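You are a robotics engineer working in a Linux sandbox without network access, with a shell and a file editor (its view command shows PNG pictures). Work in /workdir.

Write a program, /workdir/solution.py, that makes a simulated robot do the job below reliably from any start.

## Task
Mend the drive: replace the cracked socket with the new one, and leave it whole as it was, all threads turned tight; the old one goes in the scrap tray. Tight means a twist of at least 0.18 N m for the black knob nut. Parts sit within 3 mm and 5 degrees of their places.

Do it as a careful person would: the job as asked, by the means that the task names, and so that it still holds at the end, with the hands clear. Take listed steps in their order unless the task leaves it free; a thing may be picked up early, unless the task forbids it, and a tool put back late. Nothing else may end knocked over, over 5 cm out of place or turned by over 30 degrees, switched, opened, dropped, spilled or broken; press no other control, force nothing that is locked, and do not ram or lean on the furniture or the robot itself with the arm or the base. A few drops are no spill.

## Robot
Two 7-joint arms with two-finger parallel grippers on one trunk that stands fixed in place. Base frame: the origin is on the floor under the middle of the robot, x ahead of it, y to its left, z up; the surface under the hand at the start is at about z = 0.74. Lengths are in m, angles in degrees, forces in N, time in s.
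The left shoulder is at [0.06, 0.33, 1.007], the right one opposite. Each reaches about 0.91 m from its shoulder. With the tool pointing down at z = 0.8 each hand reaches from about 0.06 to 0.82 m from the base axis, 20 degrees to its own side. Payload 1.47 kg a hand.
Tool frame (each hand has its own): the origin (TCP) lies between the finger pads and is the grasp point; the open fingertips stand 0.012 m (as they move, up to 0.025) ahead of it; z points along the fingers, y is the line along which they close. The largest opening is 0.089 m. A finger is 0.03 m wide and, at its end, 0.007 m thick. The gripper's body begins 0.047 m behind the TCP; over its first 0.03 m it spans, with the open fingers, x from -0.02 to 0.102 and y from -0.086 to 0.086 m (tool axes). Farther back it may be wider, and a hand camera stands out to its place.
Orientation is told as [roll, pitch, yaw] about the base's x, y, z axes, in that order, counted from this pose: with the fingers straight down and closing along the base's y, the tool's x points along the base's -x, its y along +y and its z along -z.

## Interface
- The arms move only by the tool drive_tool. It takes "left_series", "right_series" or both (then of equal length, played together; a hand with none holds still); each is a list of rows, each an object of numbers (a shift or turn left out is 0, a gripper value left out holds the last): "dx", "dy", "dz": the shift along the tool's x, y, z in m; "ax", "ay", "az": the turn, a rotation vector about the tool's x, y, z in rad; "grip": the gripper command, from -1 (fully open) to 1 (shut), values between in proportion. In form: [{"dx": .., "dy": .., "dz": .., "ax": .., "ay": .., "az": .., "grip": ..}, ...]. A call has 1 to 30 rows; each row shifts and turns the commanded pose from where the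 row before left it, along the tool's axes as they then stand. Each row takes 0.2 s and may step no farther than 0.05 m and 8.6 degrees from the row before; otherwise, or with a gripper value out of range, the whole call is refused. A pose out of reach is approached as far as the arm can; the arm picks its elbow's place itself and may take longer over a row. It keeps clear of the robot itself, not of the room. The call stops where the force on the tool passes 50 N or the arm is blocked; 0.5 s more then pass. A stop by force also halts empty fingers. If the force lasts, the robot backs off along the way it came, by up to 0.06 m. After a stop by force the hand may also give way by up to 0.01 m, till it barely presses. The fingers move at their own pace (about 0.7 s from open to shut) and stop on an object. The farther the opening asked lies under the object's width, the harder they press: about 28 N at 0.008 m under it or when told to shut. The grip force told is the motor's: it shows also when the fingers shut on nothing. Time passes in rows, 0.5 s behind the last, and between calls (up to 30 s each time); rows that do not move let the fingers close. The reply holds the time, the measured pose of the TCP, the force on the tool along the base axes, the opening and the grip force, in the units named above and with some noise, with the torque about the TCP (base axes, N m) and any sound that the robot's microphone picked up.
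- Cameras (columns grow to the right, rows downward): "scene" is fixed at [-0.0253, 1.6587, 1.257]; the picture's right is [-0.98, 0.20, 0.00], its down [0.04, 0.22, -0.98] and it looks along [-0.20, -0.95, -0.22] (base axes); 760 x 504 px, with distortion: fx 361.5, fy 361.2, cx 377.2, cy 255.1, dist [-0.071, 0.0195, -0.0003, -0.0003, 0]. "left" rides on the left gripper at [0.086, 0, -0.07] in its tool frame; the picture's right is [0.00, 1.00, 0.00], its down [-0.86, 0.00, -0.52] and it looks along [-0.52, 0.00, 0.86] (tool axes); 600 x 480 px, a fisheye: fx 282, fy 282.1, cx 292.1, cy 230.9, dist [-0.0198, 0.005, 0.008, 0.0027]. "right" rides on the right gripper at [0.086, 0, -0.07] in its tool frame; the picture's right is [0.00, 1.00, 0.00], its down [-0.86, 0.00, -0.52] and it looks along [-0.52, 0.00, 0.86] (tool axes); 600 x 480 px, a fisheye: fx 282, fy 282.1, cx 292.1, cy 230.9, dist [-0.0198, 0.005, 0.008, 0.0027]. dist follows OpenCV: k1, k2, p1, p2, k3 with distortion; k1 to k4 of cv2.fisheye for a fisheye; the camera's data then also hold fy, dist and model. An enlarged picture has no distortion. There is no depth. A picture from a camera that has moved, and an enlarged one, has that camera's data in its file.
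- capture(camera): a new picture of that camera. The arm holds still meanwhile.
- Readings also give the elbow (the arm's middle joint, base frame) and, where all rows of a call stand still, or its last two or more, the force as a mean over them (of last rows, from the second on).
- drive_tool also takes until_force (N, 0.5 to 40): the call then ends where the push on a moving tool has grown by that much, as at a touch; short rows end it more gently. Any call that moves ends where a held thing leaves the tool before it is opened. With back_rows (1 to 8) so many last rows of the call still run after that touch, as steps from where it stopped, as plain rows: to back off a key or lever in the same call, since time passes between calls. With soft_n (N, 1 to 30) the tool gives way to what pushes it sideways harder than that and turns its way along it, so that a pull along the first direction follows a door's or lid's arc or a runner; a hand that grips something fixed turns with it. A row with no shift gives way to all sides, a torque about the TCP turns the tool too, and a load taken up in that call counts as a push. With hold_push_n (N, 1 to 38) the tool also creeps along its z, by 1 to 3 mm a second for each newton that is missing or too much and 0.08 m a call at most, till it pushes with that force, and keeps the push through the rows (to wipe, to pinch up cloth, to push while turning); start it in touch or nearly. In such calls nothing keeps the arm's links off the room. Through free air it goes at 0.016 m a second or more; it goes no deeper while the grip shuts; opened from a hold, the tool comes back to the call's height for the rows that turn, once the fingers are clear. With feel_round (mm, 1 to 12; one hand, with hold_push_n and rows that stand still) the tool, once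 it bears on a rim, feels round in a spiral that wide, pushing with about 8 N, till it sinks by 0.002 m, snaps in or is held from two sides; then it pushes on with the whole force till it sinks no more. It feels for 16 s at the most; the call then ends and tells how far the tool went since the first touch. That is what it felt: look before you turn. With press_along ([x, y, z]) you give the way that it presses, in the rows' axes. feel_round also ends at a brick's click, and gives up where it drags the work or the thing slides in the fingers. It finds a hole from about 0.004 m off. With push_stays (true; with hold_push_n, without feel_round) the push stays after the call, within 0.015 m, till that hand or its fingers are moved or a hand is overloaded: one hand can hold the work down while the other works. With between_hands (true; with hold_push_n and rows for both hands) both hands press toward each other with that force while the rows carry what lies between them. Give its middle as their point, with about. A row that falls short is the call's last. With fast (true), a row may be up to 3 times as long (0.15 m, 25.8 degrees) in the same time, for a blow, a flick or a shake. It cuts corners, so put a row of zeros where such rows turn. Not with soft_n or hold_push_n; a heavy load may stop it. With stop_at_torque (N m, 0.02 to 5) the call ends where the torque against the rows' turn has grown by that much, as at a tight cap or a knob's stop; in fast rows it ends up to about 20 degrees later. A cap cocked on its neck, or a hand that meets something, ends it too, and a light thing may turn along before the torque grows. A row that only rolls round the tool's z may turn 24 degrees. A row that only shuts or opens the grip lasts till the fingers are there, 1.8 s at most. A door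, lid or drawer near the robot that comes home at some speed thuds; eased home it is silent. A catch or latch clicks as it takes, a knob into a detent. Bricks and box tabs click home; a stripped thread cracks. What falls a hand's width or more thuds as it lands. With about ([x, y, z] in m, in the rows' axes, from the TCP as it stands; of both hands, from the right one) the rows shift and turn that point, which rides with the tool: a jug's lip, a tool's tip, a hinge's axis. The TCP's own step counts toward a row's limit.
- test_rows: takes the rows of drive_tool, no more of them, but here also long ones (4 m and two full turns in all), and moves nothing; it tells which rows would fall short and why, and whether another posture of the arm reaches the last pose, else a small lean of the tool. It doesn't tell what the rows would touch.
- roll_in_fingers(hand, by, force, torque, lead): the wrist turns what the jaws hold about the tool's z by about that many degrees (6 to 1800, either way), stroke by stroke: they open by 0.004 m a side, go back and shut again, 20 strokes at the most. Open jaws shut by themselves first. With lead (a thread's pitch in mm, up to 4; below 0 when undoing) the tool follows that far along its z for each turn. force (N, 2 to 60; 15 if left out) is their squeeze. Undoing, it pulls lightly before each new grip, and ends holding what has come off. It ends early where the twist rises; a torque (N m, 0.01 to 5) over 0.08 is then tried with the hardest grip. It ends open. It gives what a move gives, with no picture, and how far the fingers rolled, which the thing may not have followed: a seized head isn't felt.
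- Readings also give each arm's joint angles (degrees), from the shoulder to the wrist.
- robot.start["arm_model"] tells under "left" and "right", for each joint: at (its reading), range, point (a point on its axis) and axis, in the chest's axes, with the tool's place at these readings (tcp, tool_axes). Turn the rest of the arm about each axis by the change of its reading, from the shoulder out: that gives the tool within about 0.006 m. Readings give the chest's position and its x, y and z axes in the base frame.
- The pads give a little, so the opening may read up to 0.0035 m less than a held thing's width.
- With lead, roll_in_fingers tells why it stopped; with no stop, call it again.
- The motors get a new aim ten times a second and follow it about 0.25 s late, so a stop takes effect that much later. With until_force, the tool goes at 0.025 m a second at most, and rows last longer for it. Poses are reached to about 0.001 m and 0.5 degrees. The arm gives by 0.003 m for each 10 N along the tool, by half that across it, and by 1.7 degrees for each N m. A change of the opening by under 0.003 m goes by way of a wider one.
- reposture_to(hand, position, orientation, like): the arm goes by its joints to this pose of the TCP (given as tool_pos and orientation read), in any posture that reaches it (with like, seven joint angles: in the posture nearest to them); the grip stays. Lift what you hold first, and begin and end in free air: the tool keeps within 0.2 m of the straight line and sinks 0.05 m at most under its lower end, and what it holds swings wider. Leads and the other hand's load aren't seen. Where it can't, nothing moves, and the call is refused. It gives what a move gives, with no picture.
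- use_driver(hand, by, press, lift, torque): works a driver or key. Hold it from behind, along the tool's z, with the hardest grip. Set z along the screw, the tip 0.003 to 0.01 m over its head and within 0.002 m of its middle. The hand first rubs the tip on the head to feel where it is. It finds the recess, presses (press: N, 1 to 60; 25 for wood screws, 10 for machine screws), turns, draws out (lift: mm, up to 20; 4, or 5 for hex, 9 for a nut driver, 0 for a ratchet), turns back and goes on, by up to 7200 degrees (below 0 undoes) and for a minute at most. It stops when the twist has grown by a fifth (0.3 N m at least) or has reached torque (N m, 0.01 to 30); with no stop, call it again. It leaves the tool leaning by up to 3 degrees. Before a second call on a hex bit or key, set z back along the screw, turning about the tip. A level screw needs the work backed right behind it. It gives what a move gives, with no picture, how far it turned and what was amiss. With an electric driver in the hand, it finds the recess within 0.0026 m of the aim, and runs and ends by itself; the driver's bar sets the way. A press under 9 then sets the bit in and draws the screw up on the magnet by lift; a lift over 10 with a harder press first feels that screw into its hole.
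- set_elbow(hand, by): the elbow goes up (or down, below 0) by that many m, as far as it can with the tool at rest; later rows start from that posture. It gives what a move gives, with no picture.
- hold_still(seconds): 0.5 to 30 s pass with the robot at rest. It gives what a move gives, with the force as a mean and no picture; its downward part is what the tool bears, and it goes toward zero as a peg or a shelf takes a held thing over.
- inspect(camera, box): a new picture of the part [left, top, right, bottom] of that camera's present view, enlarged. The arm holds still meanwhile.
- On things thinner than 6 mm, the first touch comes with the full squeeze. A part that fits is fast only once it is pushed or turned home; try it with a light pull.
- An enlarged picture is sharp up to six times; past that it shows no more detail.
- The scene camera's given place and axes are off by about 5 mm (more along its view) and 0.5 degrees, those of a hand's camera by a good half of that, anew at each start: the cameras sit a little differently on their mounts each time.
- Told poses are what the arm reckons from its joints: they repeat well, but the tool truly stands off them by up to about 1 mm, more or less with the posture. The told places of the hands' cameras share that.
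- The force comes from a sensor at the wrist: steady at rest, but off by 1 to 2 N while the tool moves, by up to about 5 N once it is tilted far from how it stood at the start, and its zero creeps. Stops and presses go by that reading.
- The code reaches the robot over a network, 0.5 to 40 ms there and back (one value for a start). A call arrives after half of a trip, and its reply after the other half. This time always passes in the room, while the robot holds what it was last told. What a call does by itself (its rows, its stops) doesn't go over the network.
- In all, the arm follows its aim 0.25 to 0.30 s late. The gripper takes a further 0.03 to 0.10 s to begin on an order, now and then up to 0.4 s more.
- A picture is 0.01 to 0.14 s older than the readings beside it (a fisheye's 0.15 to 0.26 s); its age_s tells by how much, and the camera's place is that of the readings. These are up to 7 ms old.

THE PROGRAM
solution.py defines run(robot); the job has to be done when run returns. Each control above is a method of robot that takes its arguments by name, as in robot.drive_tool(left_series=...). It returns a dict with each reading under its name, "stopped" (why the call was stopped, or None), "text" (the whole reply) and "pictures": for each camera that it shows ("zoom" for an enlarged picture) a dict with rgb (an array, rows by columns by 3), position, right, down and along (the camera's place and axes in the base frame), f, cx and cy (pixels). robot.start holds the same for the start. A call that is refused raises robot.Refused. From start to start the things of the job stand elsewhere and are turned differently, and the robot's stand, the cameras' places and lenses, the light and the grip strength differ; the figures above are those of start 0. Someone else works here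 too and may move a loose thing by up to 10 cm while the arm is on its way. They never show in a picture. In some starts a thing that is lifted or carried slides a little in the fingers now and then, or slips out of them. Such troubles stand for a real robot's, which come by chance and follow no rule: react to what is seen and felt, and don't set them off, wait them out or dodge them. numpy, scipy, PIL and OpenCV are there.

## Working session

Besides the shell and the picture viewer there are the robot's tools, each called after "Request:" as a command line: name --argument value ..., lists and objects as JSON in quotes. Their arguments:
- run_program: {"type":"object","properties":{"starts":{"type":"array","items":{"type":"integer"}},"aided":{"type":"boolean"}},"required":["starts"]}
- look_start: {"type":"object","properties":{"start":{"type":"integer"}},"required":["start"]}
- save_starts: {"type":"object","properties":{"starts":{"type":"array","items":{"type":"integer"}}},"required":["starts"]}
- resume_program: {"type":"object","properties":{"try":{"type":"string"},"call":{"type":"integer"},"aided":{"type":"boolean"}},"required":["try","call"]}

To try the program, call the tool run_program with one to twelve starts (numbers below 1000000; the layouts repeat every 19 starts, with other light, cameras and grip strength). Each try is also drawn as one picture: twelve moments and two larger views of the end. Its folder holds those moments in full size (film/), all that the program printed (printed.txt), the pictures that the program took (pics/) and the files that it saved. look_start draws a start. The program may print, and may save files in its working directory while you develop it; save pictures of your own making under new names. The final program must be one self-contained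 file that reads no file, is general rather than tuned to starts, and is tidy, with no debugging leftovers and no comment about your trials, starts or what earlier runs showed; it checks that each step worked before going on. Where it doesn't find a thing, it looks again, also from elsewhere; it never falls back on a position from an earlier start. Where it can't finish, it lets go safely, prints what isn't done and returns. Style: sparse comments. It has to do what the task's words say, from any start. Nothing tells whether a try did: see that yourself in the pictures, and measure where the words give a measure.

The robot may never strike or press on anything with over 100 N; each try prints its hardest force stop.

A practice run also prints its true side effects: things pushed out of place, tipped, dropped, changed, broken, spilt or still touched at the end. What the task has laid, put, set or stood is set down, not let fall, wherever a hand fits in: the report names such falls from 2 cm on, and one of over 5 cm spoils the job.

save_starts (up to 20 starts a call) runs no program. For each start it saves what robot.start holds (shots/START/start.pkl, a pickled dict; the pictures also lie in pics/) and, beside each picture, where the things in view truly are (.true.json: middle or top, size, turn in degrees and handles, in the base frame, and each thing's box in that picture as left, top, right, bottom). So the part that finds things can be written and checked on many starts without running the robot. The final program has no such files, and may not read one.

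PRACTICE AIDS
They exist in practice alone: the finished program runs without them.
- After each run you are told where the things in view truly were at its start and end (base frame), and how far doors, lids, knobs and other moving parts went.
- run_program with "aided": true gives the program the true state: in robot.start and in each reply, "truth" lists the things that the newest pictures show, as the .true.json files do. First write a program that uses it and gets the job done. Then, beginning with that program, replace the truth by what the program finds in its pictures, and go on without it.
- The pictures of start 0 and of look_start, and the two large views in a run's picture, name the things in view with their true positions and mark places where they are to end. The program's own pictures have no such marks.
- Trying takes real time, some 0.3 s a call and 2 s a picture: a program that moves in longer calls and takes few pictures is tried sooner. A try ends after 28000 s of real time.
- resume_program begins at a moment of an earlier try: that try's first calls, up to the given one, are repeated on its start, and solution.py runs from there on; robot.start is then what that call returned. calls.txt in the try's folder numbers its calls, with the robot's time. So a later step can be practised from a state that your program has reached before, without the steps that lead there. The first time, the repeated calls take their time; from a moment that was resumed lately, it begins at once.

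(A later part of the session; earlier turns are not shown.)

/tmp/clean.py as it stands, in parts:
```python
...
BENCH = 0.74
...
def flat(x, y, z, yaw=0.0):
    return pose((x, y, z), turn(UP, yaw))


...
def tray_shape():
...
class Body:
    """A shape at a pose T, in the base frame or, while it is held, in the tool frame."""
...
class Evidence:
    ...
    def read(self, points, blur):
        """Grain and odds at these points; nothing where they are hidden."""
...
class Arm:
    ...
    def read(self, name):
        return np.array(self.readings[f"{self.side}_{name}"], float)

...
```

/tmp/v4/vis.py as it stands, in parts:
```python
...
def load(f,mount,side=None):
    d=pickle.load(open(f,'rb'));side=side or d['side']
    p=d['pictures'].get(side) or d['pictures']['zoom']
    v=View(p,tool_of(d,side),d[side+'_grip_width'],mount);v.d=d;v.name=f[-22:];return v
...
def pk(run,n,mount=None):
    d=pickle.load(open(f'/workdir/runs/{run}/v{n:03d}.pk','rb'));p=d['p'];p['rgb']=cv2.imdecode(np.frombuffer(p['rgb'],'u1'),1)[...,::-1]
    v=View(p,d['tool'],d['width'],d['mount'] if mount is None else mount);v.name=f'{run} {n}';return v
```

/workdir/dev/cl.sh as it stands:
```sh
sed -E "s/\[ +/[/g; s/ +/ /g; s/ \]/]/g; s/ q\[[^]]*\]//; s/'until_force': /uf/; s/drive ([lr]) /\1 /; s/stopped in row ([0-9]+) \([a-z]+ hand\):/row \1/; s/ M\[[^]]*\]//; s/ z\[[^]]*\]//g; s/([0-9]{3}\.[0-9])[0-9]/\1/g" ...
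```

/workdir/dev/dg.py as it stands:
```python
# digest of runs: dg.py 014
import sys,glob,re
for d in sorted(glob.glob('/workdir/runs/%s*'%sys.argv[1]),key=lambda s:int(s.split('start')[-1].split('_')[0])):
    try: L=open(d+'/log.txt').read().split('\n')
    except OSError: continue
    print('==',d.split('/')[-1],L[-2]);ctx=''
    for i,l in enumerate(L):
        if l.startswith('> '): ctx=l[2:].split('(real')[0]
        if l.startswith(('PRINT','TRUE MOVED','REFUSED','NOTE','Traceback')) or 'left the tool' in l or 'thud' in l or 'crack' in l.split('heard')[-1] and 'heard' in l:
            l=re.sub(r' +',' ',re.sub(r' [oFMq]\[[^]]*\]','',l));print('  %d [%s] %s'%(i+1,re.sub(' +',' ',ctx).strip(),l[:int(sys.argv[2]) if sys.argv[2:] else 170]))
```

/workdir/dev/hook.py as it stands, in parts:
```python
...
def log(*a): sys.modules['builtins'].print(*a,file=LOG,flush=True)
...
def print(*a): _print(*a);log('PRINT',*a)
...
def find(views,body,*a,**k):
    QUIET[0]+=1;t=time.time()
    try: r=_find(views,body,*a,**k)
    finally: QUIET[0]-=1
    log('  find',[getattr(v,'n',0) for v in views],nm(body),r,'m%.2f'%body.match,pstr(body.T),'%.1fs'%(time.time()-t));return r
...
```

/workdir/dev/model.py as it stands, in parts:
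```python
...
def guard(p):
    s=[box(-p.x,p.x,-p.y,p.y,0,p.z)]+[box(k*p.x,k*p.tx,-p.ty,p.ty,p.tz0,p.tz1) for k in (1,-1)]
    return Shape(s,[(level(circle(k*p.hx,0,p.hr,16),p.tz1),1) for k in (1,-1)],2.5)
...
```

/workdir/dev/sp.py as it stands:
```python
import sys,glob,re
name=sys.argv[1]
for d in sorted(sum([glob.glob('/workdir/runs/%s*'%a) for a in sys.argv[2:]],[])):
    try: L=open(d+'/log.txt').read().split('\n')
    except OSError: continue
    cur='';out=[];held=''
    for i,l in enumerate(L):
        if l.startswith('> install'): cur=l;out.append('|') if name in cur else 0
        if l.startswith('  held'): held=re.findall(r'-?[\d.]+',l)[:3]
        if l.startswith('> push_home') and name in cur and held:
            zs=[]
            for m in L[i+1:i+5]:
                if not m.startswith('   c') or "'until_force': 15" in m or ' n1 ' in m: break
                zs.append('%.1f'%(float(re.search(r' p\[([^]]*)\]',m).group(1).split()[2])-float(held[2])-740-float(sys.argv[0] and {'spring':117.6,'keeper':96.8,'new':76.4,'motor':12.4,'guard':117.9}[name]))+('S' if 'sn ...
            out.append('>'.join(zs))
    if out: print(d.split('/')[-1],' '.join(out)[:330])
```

```bash
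cd /workdir; python3 dev/dg.py 029 200 | grep -v KEYS | awk '/start121/,/start123/' | cut -c1-210; python3 dev/dg.py 029 200 | grep -v KEYS | awk '/start129/,/start130/' | cut -c1-210; python3 dev/sp.py spring 029
```

```text
== 029_start121 END real 3006
  209 [park left]  c175 drive l t322 n10 p[524.1 300.5 876.2] w45.1 heard: thud
  211 [park left] NOTE forced drop guard row 6 from z102 D [ -14. -137. 103.]
  212 [park left] PRINT guard: it slipped out of the fingers
  235 [recover] NOTE located True guard [544.15 260.43 772.23] y-151.5 t153.0 m0.81 {[0.547, 0.256, 0.76] y-151.0 t158 z[0.74, 0.781]} loc023
  255 [park left] NOTE forced drop spring pack row 5 from z56 D [ 4. -165. 57.]
  256 [park left] PRINT spring pack: it slipped out of the fingers
  279 [recover] NOTE located True spring pack [500.31 282.6 741.1 ] y-116.9 t1.6 m0.82 {[0.5, 0.283, 0.747] y-117.0 t0 z[0.74, 0.754]} loc032
  365 [scrap right cracked socket] NOTE forced drop cracked socket row 8 from z39 D [ 66. 189. 38.]
  366 [scrap right cracked socket] PRINT cracked socket: it slipped out of the fingers
  389 [recover] NOTE located True cracked socket [588.6 -44.82 763.19] y-21.7 t175.4 m0.88 {[0.588, -0.045, 0.751] y155.0 t176 z[0.736, 0.765]} loc055
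  470 [install left keeper]  c372 drive l t654 n9 p[559.5 109.2 901.7] w30.8 heard: thud
  472 [install left keeper] NOTE forced drop keeper row 5 from z131 D [ 45. 49. 131.]
  473 [install left keeper] PRINT keeper: it slipped out of the fingers
  496 [recover] NOTE located True keeper [577.04 56.23 752.09] y-116.4 t89.9 m0.97 {[0.581, 0.065, 0.751] y-121.0 t90 z[0.74, 0.762]} loc075
  701 [park left] NOTE located True guard [569. 556.15 767.99] y-133.2 t176.7 m0.72 loc113
  747 [park left] NOTE located True guard [564.51 579.34 758.35] y-178.8 t89.1 m0.84 {[0.565, 0.565, 0.758] y-179.0 t90 z[0.74, 0.777]} loc123
  795 [park left] NOTE located True guard [601.57 524.3 757.97] y-155.0 t89.5 m0.82 {[0.608, 0.512, 0.758] y-155.0 t90 z[0.74, 0.777]} loc133
  843 [park left] NOTE located True guard [642.61 529.26 758.71] y-141.4 t89.3 m0.80 {[0.652, 0.518, 0.758] y-141.0 t90 z[0.74, 0.777]} loc143
  891 [park left] NOTE located True guard [660.59 525.96 758.68] y-154.5 t89.6 m0.80 {[0.667, 0.513, 0.758] y-154.0 t90 z[0.74, 0.777]} loc153
  940 [park left] NOTE located True guard [659.86 512.02 758.45] y-172.7 t89.7 m0.85 {[0.662, 0.498, 0.758] y-173.0 t90 z[0.74, 0.777]} loc163
  989 [park left] NOTE located True guard [656.43 491.22 758.25] y176.4 t89.2 m0.85 {[0.656, 0.477, 0.758] y176.0 t90 z[0.74, 0.777]} loc173
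  1038 [park left] NOTE located True guard [653.38 479.22 758.43] y166.0 t89.1 m0.83 {[0.65, 0.466, 0.758] y166.0 t90 z[0.74, 0.777]} loc183
  1086 [park left] NOTE located True guard [664.57 523.81 758.96] y-140.3 t89.3 m0.80 {[0.674, 0.513, 0.758] y-140.0 t90 z[0.74, 0.777]} loc193
  1135 [park left] NOTE located True guard [672.91 514.67 758.19] y-170.9 t89.6 m0.86 {[0.675, 0.501, 0.758] y-171.0 t90 z[0.74, 0.777]} loc203
  1183 [park left] NOTE located True guard [671.91 513.51 758.22] y171.6 t89.2 m0.88 {[0.67, 0.5, 0.758] y172.0 t90 z[0.74, 0.777]} loc213
  1232 [park left] NOTE located True guard [671.08 498.48 758.66] y170.0 t89.3 m0.86 {[0.668, 0.485, 0.758] y170.0 t90 z[0.74, 0.777]} loc223
  1280 [park left] NOTE located True guard [671.27 495.96 758.46] y169.7 t89.2 m0.88 {[0.668, 0.482, 0.758] y170.0 t90 z[0.74, 0.777]} loc233
  1329 [park left] NOTE located True guard [669.37 482.52 758.73] y170.1 t89.2 m0.88 {[0.667, 0.469, 0.758] y170.0 t90 z[0.74, 0.777]} loc243
  1378 [park left] NOTE located True guard [670.54 484.47 758.29] y170.9 t89.1 m0.85 {[0.668, 0.471, 0.758] y171.0 t90 z[0.74, 0.777]} loc253
  1427 [park left] NOTE located True guard [669.06 490.45 758.45] y-177.9 t89.6 m0.85 {[0.67, 0.476, 0.758] y-178.0 t90 z[0.74, 0.777]} loc263
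  1476 [park left] NOTE located True guard [668.38 482.73 758.87] y169.8 t89.3 m0.84 {[0.666, 0.469, 0.758] y170.0 t90 z[0.74, 0.777]} loc273
  1505 [park left] PRINT Stopped: the guard could not be moved. Not done: fit the guard; fit the second knob nut; fit the first knob nut.
== 029_start123 END real 1688
== 029_start129 END real 1281
  92 [park left]  c79 drive l t157 n7 p[695.2 326. 916. ] w38.0 heard: thud
  94 [park left] NOTE forced drop first knob nut row 3 from z141 D [-155. -9. 141.]
  95 [park left] PRINT first knob nut: it slipped out of the fingers
  118 [recover] NOTE located True first knob nut [695.92 308.97 766.13] y27.5 t137.5 m0.80 {[0.692, 0.303, 0.758] y99.0 t137 z[0.736, 0.779]} {[0.559, 0.103, 0.873] y-123.0 t0 z[0.863, 0.883]} loc013
  221 [park left]  c189 drive l t355 n13 p[547.6 314.4 868.1] w0.0 stopped in row 10 (left hand): the held thing left the tool heard: thud
  222 [park left] PRINT guard: the left hand was stopped in row 10 (left hand): the held thing left the tool; the commanded pose is now the measured one
  234 [pick left spring pack lean 0 w12] PRINT spring pack: the spring pack is not where it was
  267 [recover] NOTE located True spring pack [561.55 194.34 858.76] y-122.6 t1.2 m0.61 {[0.561, 0.194, 0.864] y-123.0 t0 z[0.857, 0.871]} loc031
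  273 [pick left spring pack lean 1 w12] PRINT spring pack: the spring pack is not where it was
  306 [recover] NOTE located True spring pack [561.49 194.4 858.63] y-122.7 t1.1 m0.66 {[0.561, 0.194, 0.864] y-123.0 t0 z[0.857, 0.871]} loc041
  314 [pick left spring pack lean 1 w61] PRINT spring pack: the spring pack is not where it was
  347 [recover] NOTE located True spring pack [561.75 194.19 858.59] y-122.6 t1.8 m0.64 {[0.561, 0.194, 0.864] y-123.0 t0 z[0.857, 0.871]} loc051
  355 [pick left spring pack lean 30 w12] PRINT spring pack: the spring pack is not where it was
  497 [recover] NOTE located False spring pack [561.75 194.19 858.59] y-122.6 t1.8 m0.00 {[0.561, 0.194, 0.864] y-123.0 t0 z[0.857, 0.871]} loc095
  498 [recover] PRINT Stopped: the spring pack could not be moved. Not done: take off the spring pack; take off the motor; take off the keeper; put the cracked socket in the scrap tray; fit the new socket; fit 
== 029_start130 END real 1624
029_start121 | -1.0S
029_start123 | 3.8>-0.5S
029_start130 | 4.1>-0.7S
029_start131 | | 4.3>0.9S
029_start133 | | 3.1>-0.2S
029_start134 | 3.4>-0.3 3.6>-0.9 | 3.7>-0.2 3.3>-0.4 | 3.6>-0.5 -0.6>-0.7 | 0.4S
```

```bash
cd /workdir && for s in 123 130 131 133; do n=$(grep -n "heard: snap" runs/029_start$s/log.txt | tail -1 | cut -d: -f1); sed -n "$((n-7)),$((n+3))p" runs/029_start$s/log.txt | grep -v "true\|^>" | bash dev/cl.sh 270 | sed -E 's/ d\[[^]]*\]//g'; echo; done; python3 dev/dg.py 029 200 | grep -v KEYS | awk '/start132/,/start133/' | cut -c1-210 | head -14
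```

```text
 held True [-0.38 -0.19 26.74] r[-0.1 -0.5 0.1]
 c433 l t783 n5 {uf5.0} p[549.6 233.8 899.4] o[-0.3 0.7 -112.2] F[-0.2 0.3 0.1] w11.2 
 fit [90] spring pack m0.87 [-0.1 -0.05 26.86] r[-0.1 -0.7 0.4] | drive m0.73 [604.8 241.0 740.0] y-112.3 t0.1 | 
 held True [-0.1 -0.05 26.86] r[-0.1 -0.7 0.4]
 c435 l t787 n14 {uf8} p[549.6 234.2 888.3] o[0.2 0.5 -111.8] F[-1.1 0.6 0.7] w11.2 row 13 TOUCH 
 c436 l t790 n16 {uf12} p[548.8 233.3 884.] o[0.4 0.3 -111.9] F[-4. -0.2 2.] w11.2 row 11 TOUCH heard: snap
 c437 l t791 n1 p[548.7 233.3 884.] o[0.6 0.3 -111.9] F[-0.27 0.45 0.11] w28.0 
 c438 l t793 n7 p[550.1 233.8 954.] o[0. 0.7 -111.9] F[-0.2 0.2 0.1] w28.0 
 fit [91] drive m0.77 [605.1 241.2 740.0] y-112.2 t0.1 | spring pack m0.70 [550.0 234.2 857.6] y-112.2 t1.4 | 

 c335 l t590 n5 {uf5.0} p[482.7 166.8 901.5] o[0.1 0.8 -125.1] F[0.1 -0.2 0.3] w11.2 
 fit [66] spring pack m0.84 [-0.2 -0.22 27.82] r[0.1 -1. 0.8] | drive m0.87 [537.4 160.5 740.0] y-125.9 t0.1 | 
 held True [-0.2 -0.22 27.82] r[0.1 -1. 0.8]
 c337 l t592 n2 p[482.8 166.9 900.5] o[0.1 0.8 -125.1] F[-0.1 -0.1 0.] w11.2 
 c338 l t595 n14 {uf8} p[482.8 166.6 889.5] o[0.2 1. -125.2] F[-1.2 0.5 0.6] w11.2 row 12 TOUCH 
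 c339 l t598 n16 {uf12} p[481.4 166. 884.7] o[0.2 0.7 -125.3] F[-4. 0.4 1.5] w11.2 row 11 TOUCH heard: snap
 c340 l t599 n1 p[481.4 166.1 884.8] o[0.5 0.6 -125.3] F[-0.39 0.12 0.16] w28.0 
 c341 l t601 n6 p[482.5 165. 954.8] o[-0.4 1.1 -124.9] F[-0.2 -0.1 0.] w28.0 
 fit [67] drive m0.85 [537.2 160.6 740.0] y-126.0 t0.1 | spring pack m0.84 [482.5 166.5 857.4] y-125.5 t0.3 | 

 c815 l t1590 n5 {uf5.0} p[660.1 87.2 902.] o[0.4 0.8 167.5] F[-0.5 -0.1 -0.7] w11.1 
 fit [176] spring pack m0.90 [-0.27 0.14 26.91] r[-0.2 0.5 -179.6] | drive m0.83 [643.1 140.1 740.9] y-12.8 t0.2 | 
 held True [-0.27 0.14 26.91] r[-0.2 0.5 -179.6]
 c817 l t1592 n2 p[659.9 87.2 900.9] o[-0.1 0.7 167.5] F[-0.7 -0.1 -0.6] w11.1 
 c818 l t1596 n14 {uf8} p[659.4 87.3 888.8] o[0. 0.3 167.5] F[-1.6 0.8 0.5] w11.1 row 13 TOUCH 
 c819 l t1598 n16 {uf12} p[659.2 88. 885.4] o[0. 0.1 167.5] F[-0.2 0.3 -0.1] w11.1 row 12 TOUCH heard: snap
 c820 l t1599 n1 p[658.9 87.2 885.1] o[0. 0.1 167.5] F[-0.42 0.14 -0.42] w28.1 
 c821 l t1601 n7 p[659.7 88.4 954.7] o[0. 0.1 167.5] F[-0.4 -0.1 -0.7] w28.1 
 fit [177] drive m0.77 [643.1 140.4 741.1] y-13.2 t0.1 | spring pack m0.78 [659.4 87.27 858.7] y-12.1 t0.5 | 

 held True [-0.47 -0.05 27.13] r[-0.2 0.1 -179.8]
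 c582 l t1121 n5 {uf5.0} p[517.9 97.2 900.8] o[0.2 -0.2 80.2] F[-0.8 0.4 -0.7] w11.2 
 fit [121] spring pack m0.91 [-0.46 -0.06 27.22] r[-0.2 0.3 -179.8] | drive m0.80 [569.5 116.2 740.5] y-100.1 t0.1 | 
 held True [-0.46 -0.06 27.22] r[-0.2 0.3 -179.8]
 c584 l t1125 n14 {uf8} p[518.4 97.4 887.9] o[0. 0.6 80.1] F[-1. 1. 0.] w11.2 row 13 TOUCH 
 c585 l t1128 n16 {uf12} p[517.6 98.2 884.6] o[0.3 0.1 80.1] F[-0.7 0.1 0.2] w11.2 row 12 TOUCH heard: snap
 c586 l t1129 n1 p[517.5 96.9 884.7] o[0.2 0.6 80.2] F[-0.6 0.27 -0.61] w28.1 
 c587 l t1131 n6 p[518.1 98.2 954.3] o[0.4 0. 80.1] F[-0.3 0.2 -0.8] w28.1 
 fit [122] drive m0.78 [568.6 116.4 739.9] y-99.5 t0.1 | spring pack m0.87 [517.2 97.42 858.2] y-100.1 t0.4 | 

== 029_start132 END real 2394
  310 [scrap left cracked socket]  c236 drive l t425 n9 p[589.2 -15. 904.9] w75.9 heard: thud
  312 [scrap left cracked socket] NOTE forced drop cracked socket row 5 from z137 D [157. 51. 136.]
  313 [scrap left cracked socket] PRINT cracked socket: it slipped out of the fingers
  336 [recover] NOTE located True cracked socket [575.47 22.16 750.78] y-121.7 t17.0 m0.77 {[0.574, 0.019, 0.761] y-122.0 t17 z[0.74, 0.782]} loc043
  448 [install left motor] TRUE MOVED pulley guard [ 566. 371. 754. -156. 0.] [ 579. 398. 754. -151. 0.]
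  449 [install left motor]  c331 drive l t586 n15 p[596.6 349.6 914.3] w0.0 stopped in row 7 (left hand): the held thing left the tool 
  450 [install left motor] PRINT motor: it slipped out of the fingers
  452 [recover] TRUE MOVED pulley guard [ 579. 398. 754. -151. 0.] [ 545. 458. 754. -140. 0.]
  474 [recover] NOTE located True motor [628.91 371.54 764.12] y-139.7 t88.5 m0.58 {[0.653, 0.312, 0.78] y-144.0 t88 z[0.731, 0.828]} loc069
  500 [park left] TRUE MOVED pulley guard [ 545. 458. 754. -140. 0.] [ 621. 351. 754. -148. 0.]
  523 [park left] NOTE located True motor [504.6 512.66 765.73] y-148.1 t89.4 m0.63 {[0.503, 0.447, 0.776] y-165.0 t88 z[0.721, 0.832]} loc079
  595 [pick left spring pack lean 0 w12] PRINT spring pack: the fingers met something on the way to it
  617 [recover] NOTE located True spring pack [581.18 296.22 741.25] y-154.7 t2.4 m0.77 {[0.582, 0.296, 0.747] y-154.0 t0 z[0.74, 0.754]} loc097
```

```bash
cd /workdir && sed -n '748,795p' runs/029_start121/log.txt | bash dev/cl.sh 200 | head -30; grep -h "located True guard" runs/02[2489]*/log.txt | grep "t9[01]\|t8[89]" | grep -v 029_start121 | wc -l; grep -c "located True guard.*t90" runs/0*/log.txt | grep -v ":0"
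```

```text
> pick left guard lean 19 w29 (real 1475)
 c582 l t1026 n2 p[547.2 579.6 980.9] o[-0.1 0.2 -39.8] F[-0.2 -0.6 0.] w75.2 
 c583 repos l t1029 n0 p[596. 567. 979.6] o[0.9 -18.9 -179.6] F[0. -0.6 0.6] w74.9 
 c584 l t1030 n1 p[596. 566.6 979.8] o[0.9 -18.9 -179.3] F[-0.15 -0.67 0.34] w45.1 
 c585 l t1032 n6 p[595.6 566.7 844.1] o[0.9 -19. -179.3] F[-0.1 -0.6 0.6] w45.1 
 fit [124] guard m0.75 [564.0 579.0 758.4] y-178.6 t89.3 d[-0.47 -0.26 0.12 0.23 -0.31 -0.13] | 
 true {[0.565, 0.565, 0.758] y-179.0 t90}
 c587 l t1036 n16 {uf5.0} p[572.1 565. 777.6] o[0.9 -19.1 -179.3] F[-0.2 -0.5 0.6] w44.8 
 fit [125] guard m0.66 [564.0 578.4 759.0] y-178.1 t89.3 d[0.02 -0.6 0.58 -0.04 -0.18 0.37] | 
 true {[0.565, 0.565, 0.758] y-179.0 t90}
 c589 l t1038 n1 p[571.9 565. 777.9] o[1. -18.6 -179.3] F[-0.13 -0.61 0.55] w28.3 
 c590 l t1040 n5 {uf15} p[571.6 564.3 793.] o[1. -18.6 -179.3] F[-0.3 -0.5 -0.2] w28.3 
 fit [126] guard m0.62 [-0.96 -13.93 20.05] r[90.3 19. -0.1] d[0.11 -0.01 -0.58 -0.08 -0.09 -0.27] | 
 true {[0.565, 0.564, 0.773] y-179.0 t90}
 held True [-0.96 -13.93 20.05] r[90.3 19. -0.1] d[0.11 -0.01 -0.58 -0.08 -0.09 -0.27]
> park left (real 1503)
 c592 l t1043 n7 p[572.8 563.3 1039.6] o[0.8 -18.7 -179.3] F[-0.1 -0.7 0.1] w28.3 
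 c593 repos l t1045 n0 p[595.1 547.5 1039.6] o[30.1 0.1 -175.7] F[-0.2 -0.4 -0.2] w28.3 
 c594 repos l t1046 n0 p[595. 547.4 1040.] o[64. 0.3 -175.5] F[-0.6 -0.5 0.] w28.3 
 fit [127] guard m0.78 [-1.59 -14.39 20.11] r[90.5 18.6 -0.2] d[-0.63 -0.45 0.06 0.23 -0.46 -0.12] | 
 true {[0.596, 0.529, 1.03] y-159.0 t27}
 held True [-1.59 -14.39 20.11] r[90.5 18.6 -0.2] d[-0.63 -0.45 0.06 0.23 -0.46 -0.12]
 c596 l t1054 n30 {uf5.0} p[596.1 547.6 904.2] o[64.4 0.2 -175.5] F[-0.6 -1.2 -0.1] w28.3 
 c597 l t1060 n26 {uf5.0} p[597.1 547.9 787.8] o[64.4 0.2 -175.5] F[-0.5 -1.1 -0.1] w28.3 
 c598 l t1061 n4 {uf3} p[595.7 547.4 785.3] o[64.2 0.3 -175.4] F[-0.5 -1.1 0.4] w28.3 row 4 TOUCH 
 c599 l t1062 n1 p[595.7 547.4 785.3] o[64.2 0.3 -175.4] F[-0.58 -1.11 0.32] w45.1 
 c600 l t1064 n6 p[571.7 600.3 816.6] o[64.2 0.3 -175.4] F[-0.6 -1.2 0.2] w45.1 
 c601 l t1065 n5 p[565.3 597. 980.3] o[64.1 0.4 -175.4] F[-0.7 -1. 0.3] w45.1 
 c602 repos l t1067 n0 p[564.8 597.5 979.8] o[30. 0.3 -175.5] F[-0.9 -1.1 0.5] w45.1 
 c603 repos l t1069 n0 p[593.6 515.6 1020.4] o[-0.2 0. 86.1] F[-0.1 -0.7 0.1] w45.1 
16
runs/029_start121/log.txt:16
```

```bash
cd /workdir && for s in 131 133 134; do grep -n "PRINT.*\(slid\|not where\)" runs/029_start$s/log.txt | while IFS=: read n rest; do echo "== $s $n $rest"; sed -n "$((n-4)),$((n-1))p" runs/029_start$s/log.txt | bash dev/cl.sh 250 | sed -E 's/ d\[[^]]*\]//g'; done; done
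```

```text
== 131 585 PRINT cracked socket: the cracked socket is not where it was
 c475 r t921 n1 p[790.9 -340.1 782.] o[0.5 5.6 174.2] F[-0.74 0. -0.15] w77.0 
 c476 r t923 n6 p[784.8 -339.3 849.9] o[0.5 5.6 174.2] F[-0.8 0.1 -0.1] w77.0 
 fit [81] scrap tray m0.43 [792.8 -339.7 740.3] y99.7 t0.1 | cracked socket m0.26 [795.7 -338.9 754.1] y84.1 t2.9 | 
 true {[0.79, -0.317, 0.752] y-80.0 t0} {[0.794, -0.337, 0.756] y84.0 t0}
== 131 801 PRINT cracked socket: the scrap tray is not where it was
 c672 r t1339 n4 p[787.8 -338.4 829.4] o[0.7 8.4 174.7] F[-0.3 0.1 -1.2] w67.0 
 fit [133] cracked socket m0.67 [0.07 0.89 31.24] r[-8.8 -0.6 89.9] | scrap tray m0.19 [796.8 -340.4 740.2] y100.0 t0.1 | 
 true {[0.793, -0.339, 0.809] y85.0 t1} {[0.799, -0.325, 0.752] y-78.0 t0}
 held True [0.07 0.89 31.24] r[-8.8 -0.6 89.9]
== 131 864 PRINT new socket: it has slid in the fingers
 c710 r t1405 n27 p[670.8 128.1 904.6] o[0.1 18.8 -105.4] F[-0.2 -0.3 -0.8] w67.3 
 fit [145] new socket m0.30 [-3.16 0.02 25.35] r[18.9 0.8 -92.] | drive m0.78 [644.4 139.4 739.7] y-12.9 t0.1 | 
 true {[0.672, 0.132, 0.891] y-15.0 t1} {[0.643, 0.135, 0.805] y-13.0 t0}
 held True [-5.74 0.14 24.43] r[18.2 0.3 -90.6]
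== 131 1000 PRINT spring pack: it has slid in the fingers
 c793 l t1554 n13 p[660.5 87.6 910.9] o[-0.3 4.1 77.] F[-0.7 -0.1 -0.8] w60.7 
 fit [169] spring pack m0.69 [-0.32 0.84 23.9] r[-4.3 0.3 90.] | drive m0.75 [643.4 141.0 740.7] y-13.2 t0.2 | 
 true {[0.661, 0.086, 0.893] y-13.0 t0} {[0.643, 0.135, 0.805] y-13.0 t0}
 held True [-0.32 0.84 23.9] r[-4.3 0.3 90.]
== 133 630 PRINT spring pack: it has slid in the fingers
 c494 r t954 n16 p[513.8 101.2 916.7] o[0. -18.3 -99.4] F[-0.3 0.5 0.2] w11.2 
 fit [99] spring pack m0.19 [0.29 -0.09 26.65] r[-0.1 18.7 0.] | drive m0.71 [569.2 115.6 740.2] y-99.7 t0.1 | 
 true {[0.513, 0.092, 0.895] y-100.0 t12} {[0.563, 0.118, 0.805] y-99.0 t0}
 held True [0.23 -1.1 28.45] r[6.2 28. 0.2]
== 133 653 PRINT spring pack: the spring pack is not where it was
 c508 l t981 n1 p[429.5 44.6 980.] o[-0.2 0.1 79.7] F[-0.04 -0.17 -0.76] w28.1 
 c509 l t983 n6 p[430.2 45.3 842.] o[-0.1 0.1 79.7] F[0. -0.2 -0.8] w28.1 
 fit [102] spring pack m0.28 [430.6 45.15 745.1] y-100.6 t0.3 | 
 true {[0.431, 0.04, 0.747] y-101.0 t0}
== 133 686 PRINT spring pack: the spring pack is not where it was
 true {[0.431, 0.04, 0.747] y-101.0 t0}
 c539 l t1042 n16 {uf5.0} p[431.9 40. 767.4] o[-0.2 -0.3 -101.] F[0. 0.2 -0.8] w28.1 
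 fit [110] spring pack m-0.21 [430.9 39.36 740.0] y-100.9 t0.0 | 
 true {[0.41, -0.028, 0.747] y-100.0 t0}
== 133 880 PRINT first knob nut: the first knob nut is not where it was
 c687 repos l t1326 n0 p[640.1 309. 979.5] o[0. 0. -177.2] F[-0.3 0.3 -1.4] w38.3 
 c688 l t1329 n6 p[640.9 311.3 844.6] o[0. 0. -177.7] F[-0.2 0.2 -1.3] w38.3 
 fit [138] first knob nut m-0.36 [640.4 309.9 740.] y25.1 t0.0 | 
 true {[0.653, 0.263, 0.752] y-18.0 t42} {[0.552, 0.013, 0.873] y45.0 t0}
== 134 801 PRINT spring pack: the spring pack is not where it was
 c608 l t1107 n1 p[546.8 60. 764.3] o[-0.5 58. -150.2] F[1. 1.23 -0.16] w72.7 
 c609 l t1108 n7 p[495.5 30.8 800.7] o[0.2 58.3 -149.6] F[1.1 1. 0.3] w72.7 
 fit [130] spring pack m-0.06 [565.3 70.17 744.8] y120.1 t0.2 | 
 true {[0.562, 0.07, 0.747] y120.0 t90}
```

```bash
cd /workdir && grep -ho "scrap tray m-\?[0-9.]*" runs/018*/log.txt runs/02[489]*/log.txt | sed 's/scrap tray m//' | sort -n | tr '\n' ' ' | cut -c1-600; cat dev/t11.py | head -30
```

```text
0.19 0.32 0.35 0.35 0.37 0.43 0.43 0.45 0.48 0.48 0.49 0.49 0.49 0.49 0.51 0.54 0.54 0.54 0.54 0.56 0.56 0.57 0.57 0.58 0.59 0.59 0.61 0.61 0.61 0.63 0.63 0.66 0.67 0.67 0.69 0.69 0.69 0.70 0.71 0.73 0.73 0.89 
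exec(open('/workdir/dev/vis.py').read())
exec(open('/workdir/src/g_parts.py').read())
def scene(run,d,known):
    parts=drive_parts();frame=frame_shape()
    for p,(n,T,fixed,lost,off) in zip(parts,d['parts']):
        p.T,p.fixed,p.lost,p.offset=T,fixed,lost,off
        if n in known and n!=d['name']: p.T,p.lost=known[n],False
    drive=Body('drive',joined([(frame,np.eye(4))]+[(p.shape,p.seat@p.offset) for p in parts if p.fixed]),d['drive'],'dull')
    for p in parts:
        if p.name in known and p.name!=d['name'] and 'nut' not in p.name:
            tr=pickle.load(open(f"/workdir/runs/{run}/v{d['first']+4:03d}.pk",'rb'))['truth'];tr=tr if isinstance(tr,list) else tr['things']
            for t in tr:
                if p.name.split()[0] in t['name'] and 'centre' in t: p.T=shifted(p.T,t['centre']-apply(p.T,p.shape.middle))
    part=[p for p in parts if p.name==d['name']][0]
    return part,drive,[drive,Body('tray',tray_shape(),d['tray'],'red',2)]+[p for p in parts if not p.fixed and not p.lost and p is not part]
def benchmap(run,d,C={}):
    if run not in C:
        part,drive,others=scene(run,d,{});drive.shape=whole();C[run]=BenchMap([pk(run,n,pk(run,5).mount) for n in (1,2,3,4)],others)
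    return C[run]
def benchmap0(run,d):
    f=f'/tmp/bench_{run}.pk'
    if not os.path.exists(f):
        part,drive,others=scene(run,d,{});drive.shape=whole()
        pickle.dump(BenchMap([pk(run,n,pk(run,5).mount) for n in (1,2,3,4)],others),open(f,'wb'))
    return pickle.load(open(f,'rb'))
def err(part,T,t): return 1e3*np.linalg.norm(apply(T,part.shape.middle)-t['centre']),0 if 'spring' in part.name else tilt_of(T)-t['tilt']
if __name__=='__main__':
  ims=[]
  for s in sys.argv[1:]:
    run='017_start'+s;known={};bench=None
```

```bash
cd /workdir && sed -n '/^def pk/,/^def [a-z]/p' dev/vis.py | head -12; cat > /tmp/c.py <<'E'
exec(open('/workdir/dev/vis.py').read())
import re
tray=Body('tray',tray_shape(),np.eye(4),'red',(1,2))
for d in sorted(glob.glob('/workdir/runs/02[489]*')+glob.glob('/workdir/runs/018*')):
    run=d.split('/')[-1];L=open(d+'/log.txt').read().split('\n');out=[]
    for l in L:
        m=re.match(r'  fit \[(\d+)\].*scrap tray m(\S+) \[([^]]*)\] y(\S+)',l)
        if not m: continue
        n=int(m.group(1));v=pk(run,n);tr=pickle.load(open(f'{d}/v{n:03d}.pk','rb'))['truth'];tr=tr if isinstance(tr,list) else tr['things']
        t=[x for x in tr if 'tray' in x['name'] and 'centre' in x]
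        if not t: continue
        p=np.array(m.group(3).split(),float)*1e-3;tray.T=flat(*p[:2],BENCH,float(m.group(4)))
        t0=time.time();ok=find([v],tray,[],tray.T[:3,3],.05,.25)
        out.append('%.0f/%s->%.0f/%.2f'%(1e3*np.linalg.norm(p[:2]-t[0]['centre'][:2]),m.group(2),1e3*np.linalg.norm(tray.T[:2,3]-t[0]['centre'][:2]),tray.match))
    print(run,*out,'%.1fs'%(time.time()-t0))
E
python3 /tmp/c.py
```

```text
def pk(run,n,mount=None):
    d=pickle.load(open(f'/workdir/runs/{run}/v{n:03d}.pk','rb'));p=d['p'];p['rgb']=cv2.imdecode(np.frombuffer(p['rgb'],'u1'),1)[...,::-1]
    v=View(p,d['tool'],d['width'],d['mount'] if mount is None else mount);v.name=f'{run} {n}';return vTraceback (most recent call last):
  File "/tmp/c.py", line 15, in <module>
    print(run,*out,'%.1fs'%(time.time()-t0))
                                        ^^
NameError: name 't0' is not defined
```

```bash
cd /workdir && sed -i "s/^import re/import re;t0=0/; s/    print(run,/    if out: print(run,/" /tmp/c.py && python3 /tmp/c.py
```

```text
024_start121 2/0.63->2/0.48 1/0.66->1/0.42 0.5s
024_start122 1/0.61->4/0.46 1/0.59->4/0.51 0.5s
024_start123 1/0.54->18/0.43 1/0.48->20/0.35 0.5s
024_start124 0/0.56->2/0.39 1/0.54->21/0.40 0.4s
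024_start125 4/0.54->1/0.65 4/0.49->2/0.84 0.5s
024_start127 21/0.32->16/0.29 22/0.35->2/0.38 0.5s
028_start121 1/0.73->2/0.39 1/0.61->0/0.59 0.5s
028_start123 0/0.45->2/0.41 1/0.43->2/0.58 0.5s
028_start127 1/0.63->0/0.58 1/0.73->0/0.76 0.4s
028_start128 2/0.49->21/0.41 1/0.57->2/0.81 0.4s
028_start129 3/0.51->3/0.48 3/0.67->3/0.67 0.5s
028_start130 2/0.71->2/0.50 1/0.49->23/0.38 0.5s
029_start121 1/0.69->1/0.64 0/0.58->1/0.73 0.4s
029_start123 2/0.48->20/0.34 1/0.49->20/0.47 0.5s
029_start130 2/0.70->2/0.48 2/0.57->1/0.66 0.4s
029_start131 26/0.37->23/0.47 26/0.35->1/0.47 23/0.43->2/0.77 16/0.19->19/0.35 1/0.67->17/0.25 1/0.89->3/0.66 0.5s
029_start132 2/0.59->0/0.57 2/0.69->0/0.77 0.5s
029_start133 1/0.61->2/0.50 1/0.69->1/0.74 0.4s
029_start134 1/0.54->4/0.67 2/0.56->4/0.70 0.5s
```

```bash
cd /workdir && grep -n "scrap tray m" runs/024_start127/log.txt runs/029_start123/log.txt runs/029_start131/log.txt | sed -E 's/:  fit (\[[0-9]+\]).*(scrap tray m[^d]*).*/ \1 \2/' ; grep -h "find.*scrap" runs/024_start127/log.txt runs/029_start131/log.txt; python3 - <<'E'
import json,glob
S=set()
for f in glob.glob('/workdir/shots/*/pics/*.true.json'):
    d=json.load(open(f));d=d if isinstance(d,list) else d.get('things',[])
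    for t in d:
        if 'tray' in t['name']: S.add(str({k:v for k,v in t.items() if k in('size','inner','name')}))
print(S)
E
```

```text
runs/024_start127/log.txt:327 [42] scrap tray m0.32 [ 768.11 -277.9   739.67] y179.4 t0.0 
runs/024_start127/log.txt:333 [43] scrap tray m0.35 [ 770.74 -278.12  739.53] y179.3 t0.1 
runs/029_start123/log.txt:329 [42] scrap tray m0.48 [516.51   1.71 737.73] y177.2 t0.1 
runs/029_start123/log.txt:336 [43] scrap tray m0.49 [514.29   1.69 737.72] y177.2 t0.1 
runs/029_start131/log.txt:544 [74] scrap tray m0.37 [ 791.36 -341.03  740.45] y99.4 t0.1 
runs/029_start131/log.txt:577 [80] scrap tray m0.35 [ 791.69 -341.14  740.45] y99.4 t0.1 
runs/029_start131/log.txt:583 [81] scrap tray m0.43 [ 792.84 -339.78  740.35] y99.7 t0.1 
runs/029_start131/log.txt:798 [133] scrap tray m0.19 [ 796.88 -340.48  740.23] y100.0 t0.1 
runs/029_start131/log.txt:835 [140] scrap tray m0.67 [ 798.4  -325.67  740.27] y102.0 t0.0 
runs/029_start131/log.txt:842 [141] scrap tray m0.89 [ 798.43 -325.49  740.26] y102.0 t0.0 
  find [0, 0, 1, 2, 3, 4] scrap tray True m0.42 [ 764.94 -278.54  739.85] y178.8 t0.0 9.3s
  find [0, 0, 1, 2, 3, 4] scrap tray True m0.37 [ 792.31 -340.69  740.45] y100.2 t0.1 15.4s
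  find [136] scrap tray True m0.59 [ 798.61 -325.22  740.12] y101.9 t0.0 0.6s
{"{'name': 'scrap tray', 'size': [0.128, 0.098]}", "{'name': 'scrap tray', 'size': [0.14, 0.11, 0.025]}"}
```

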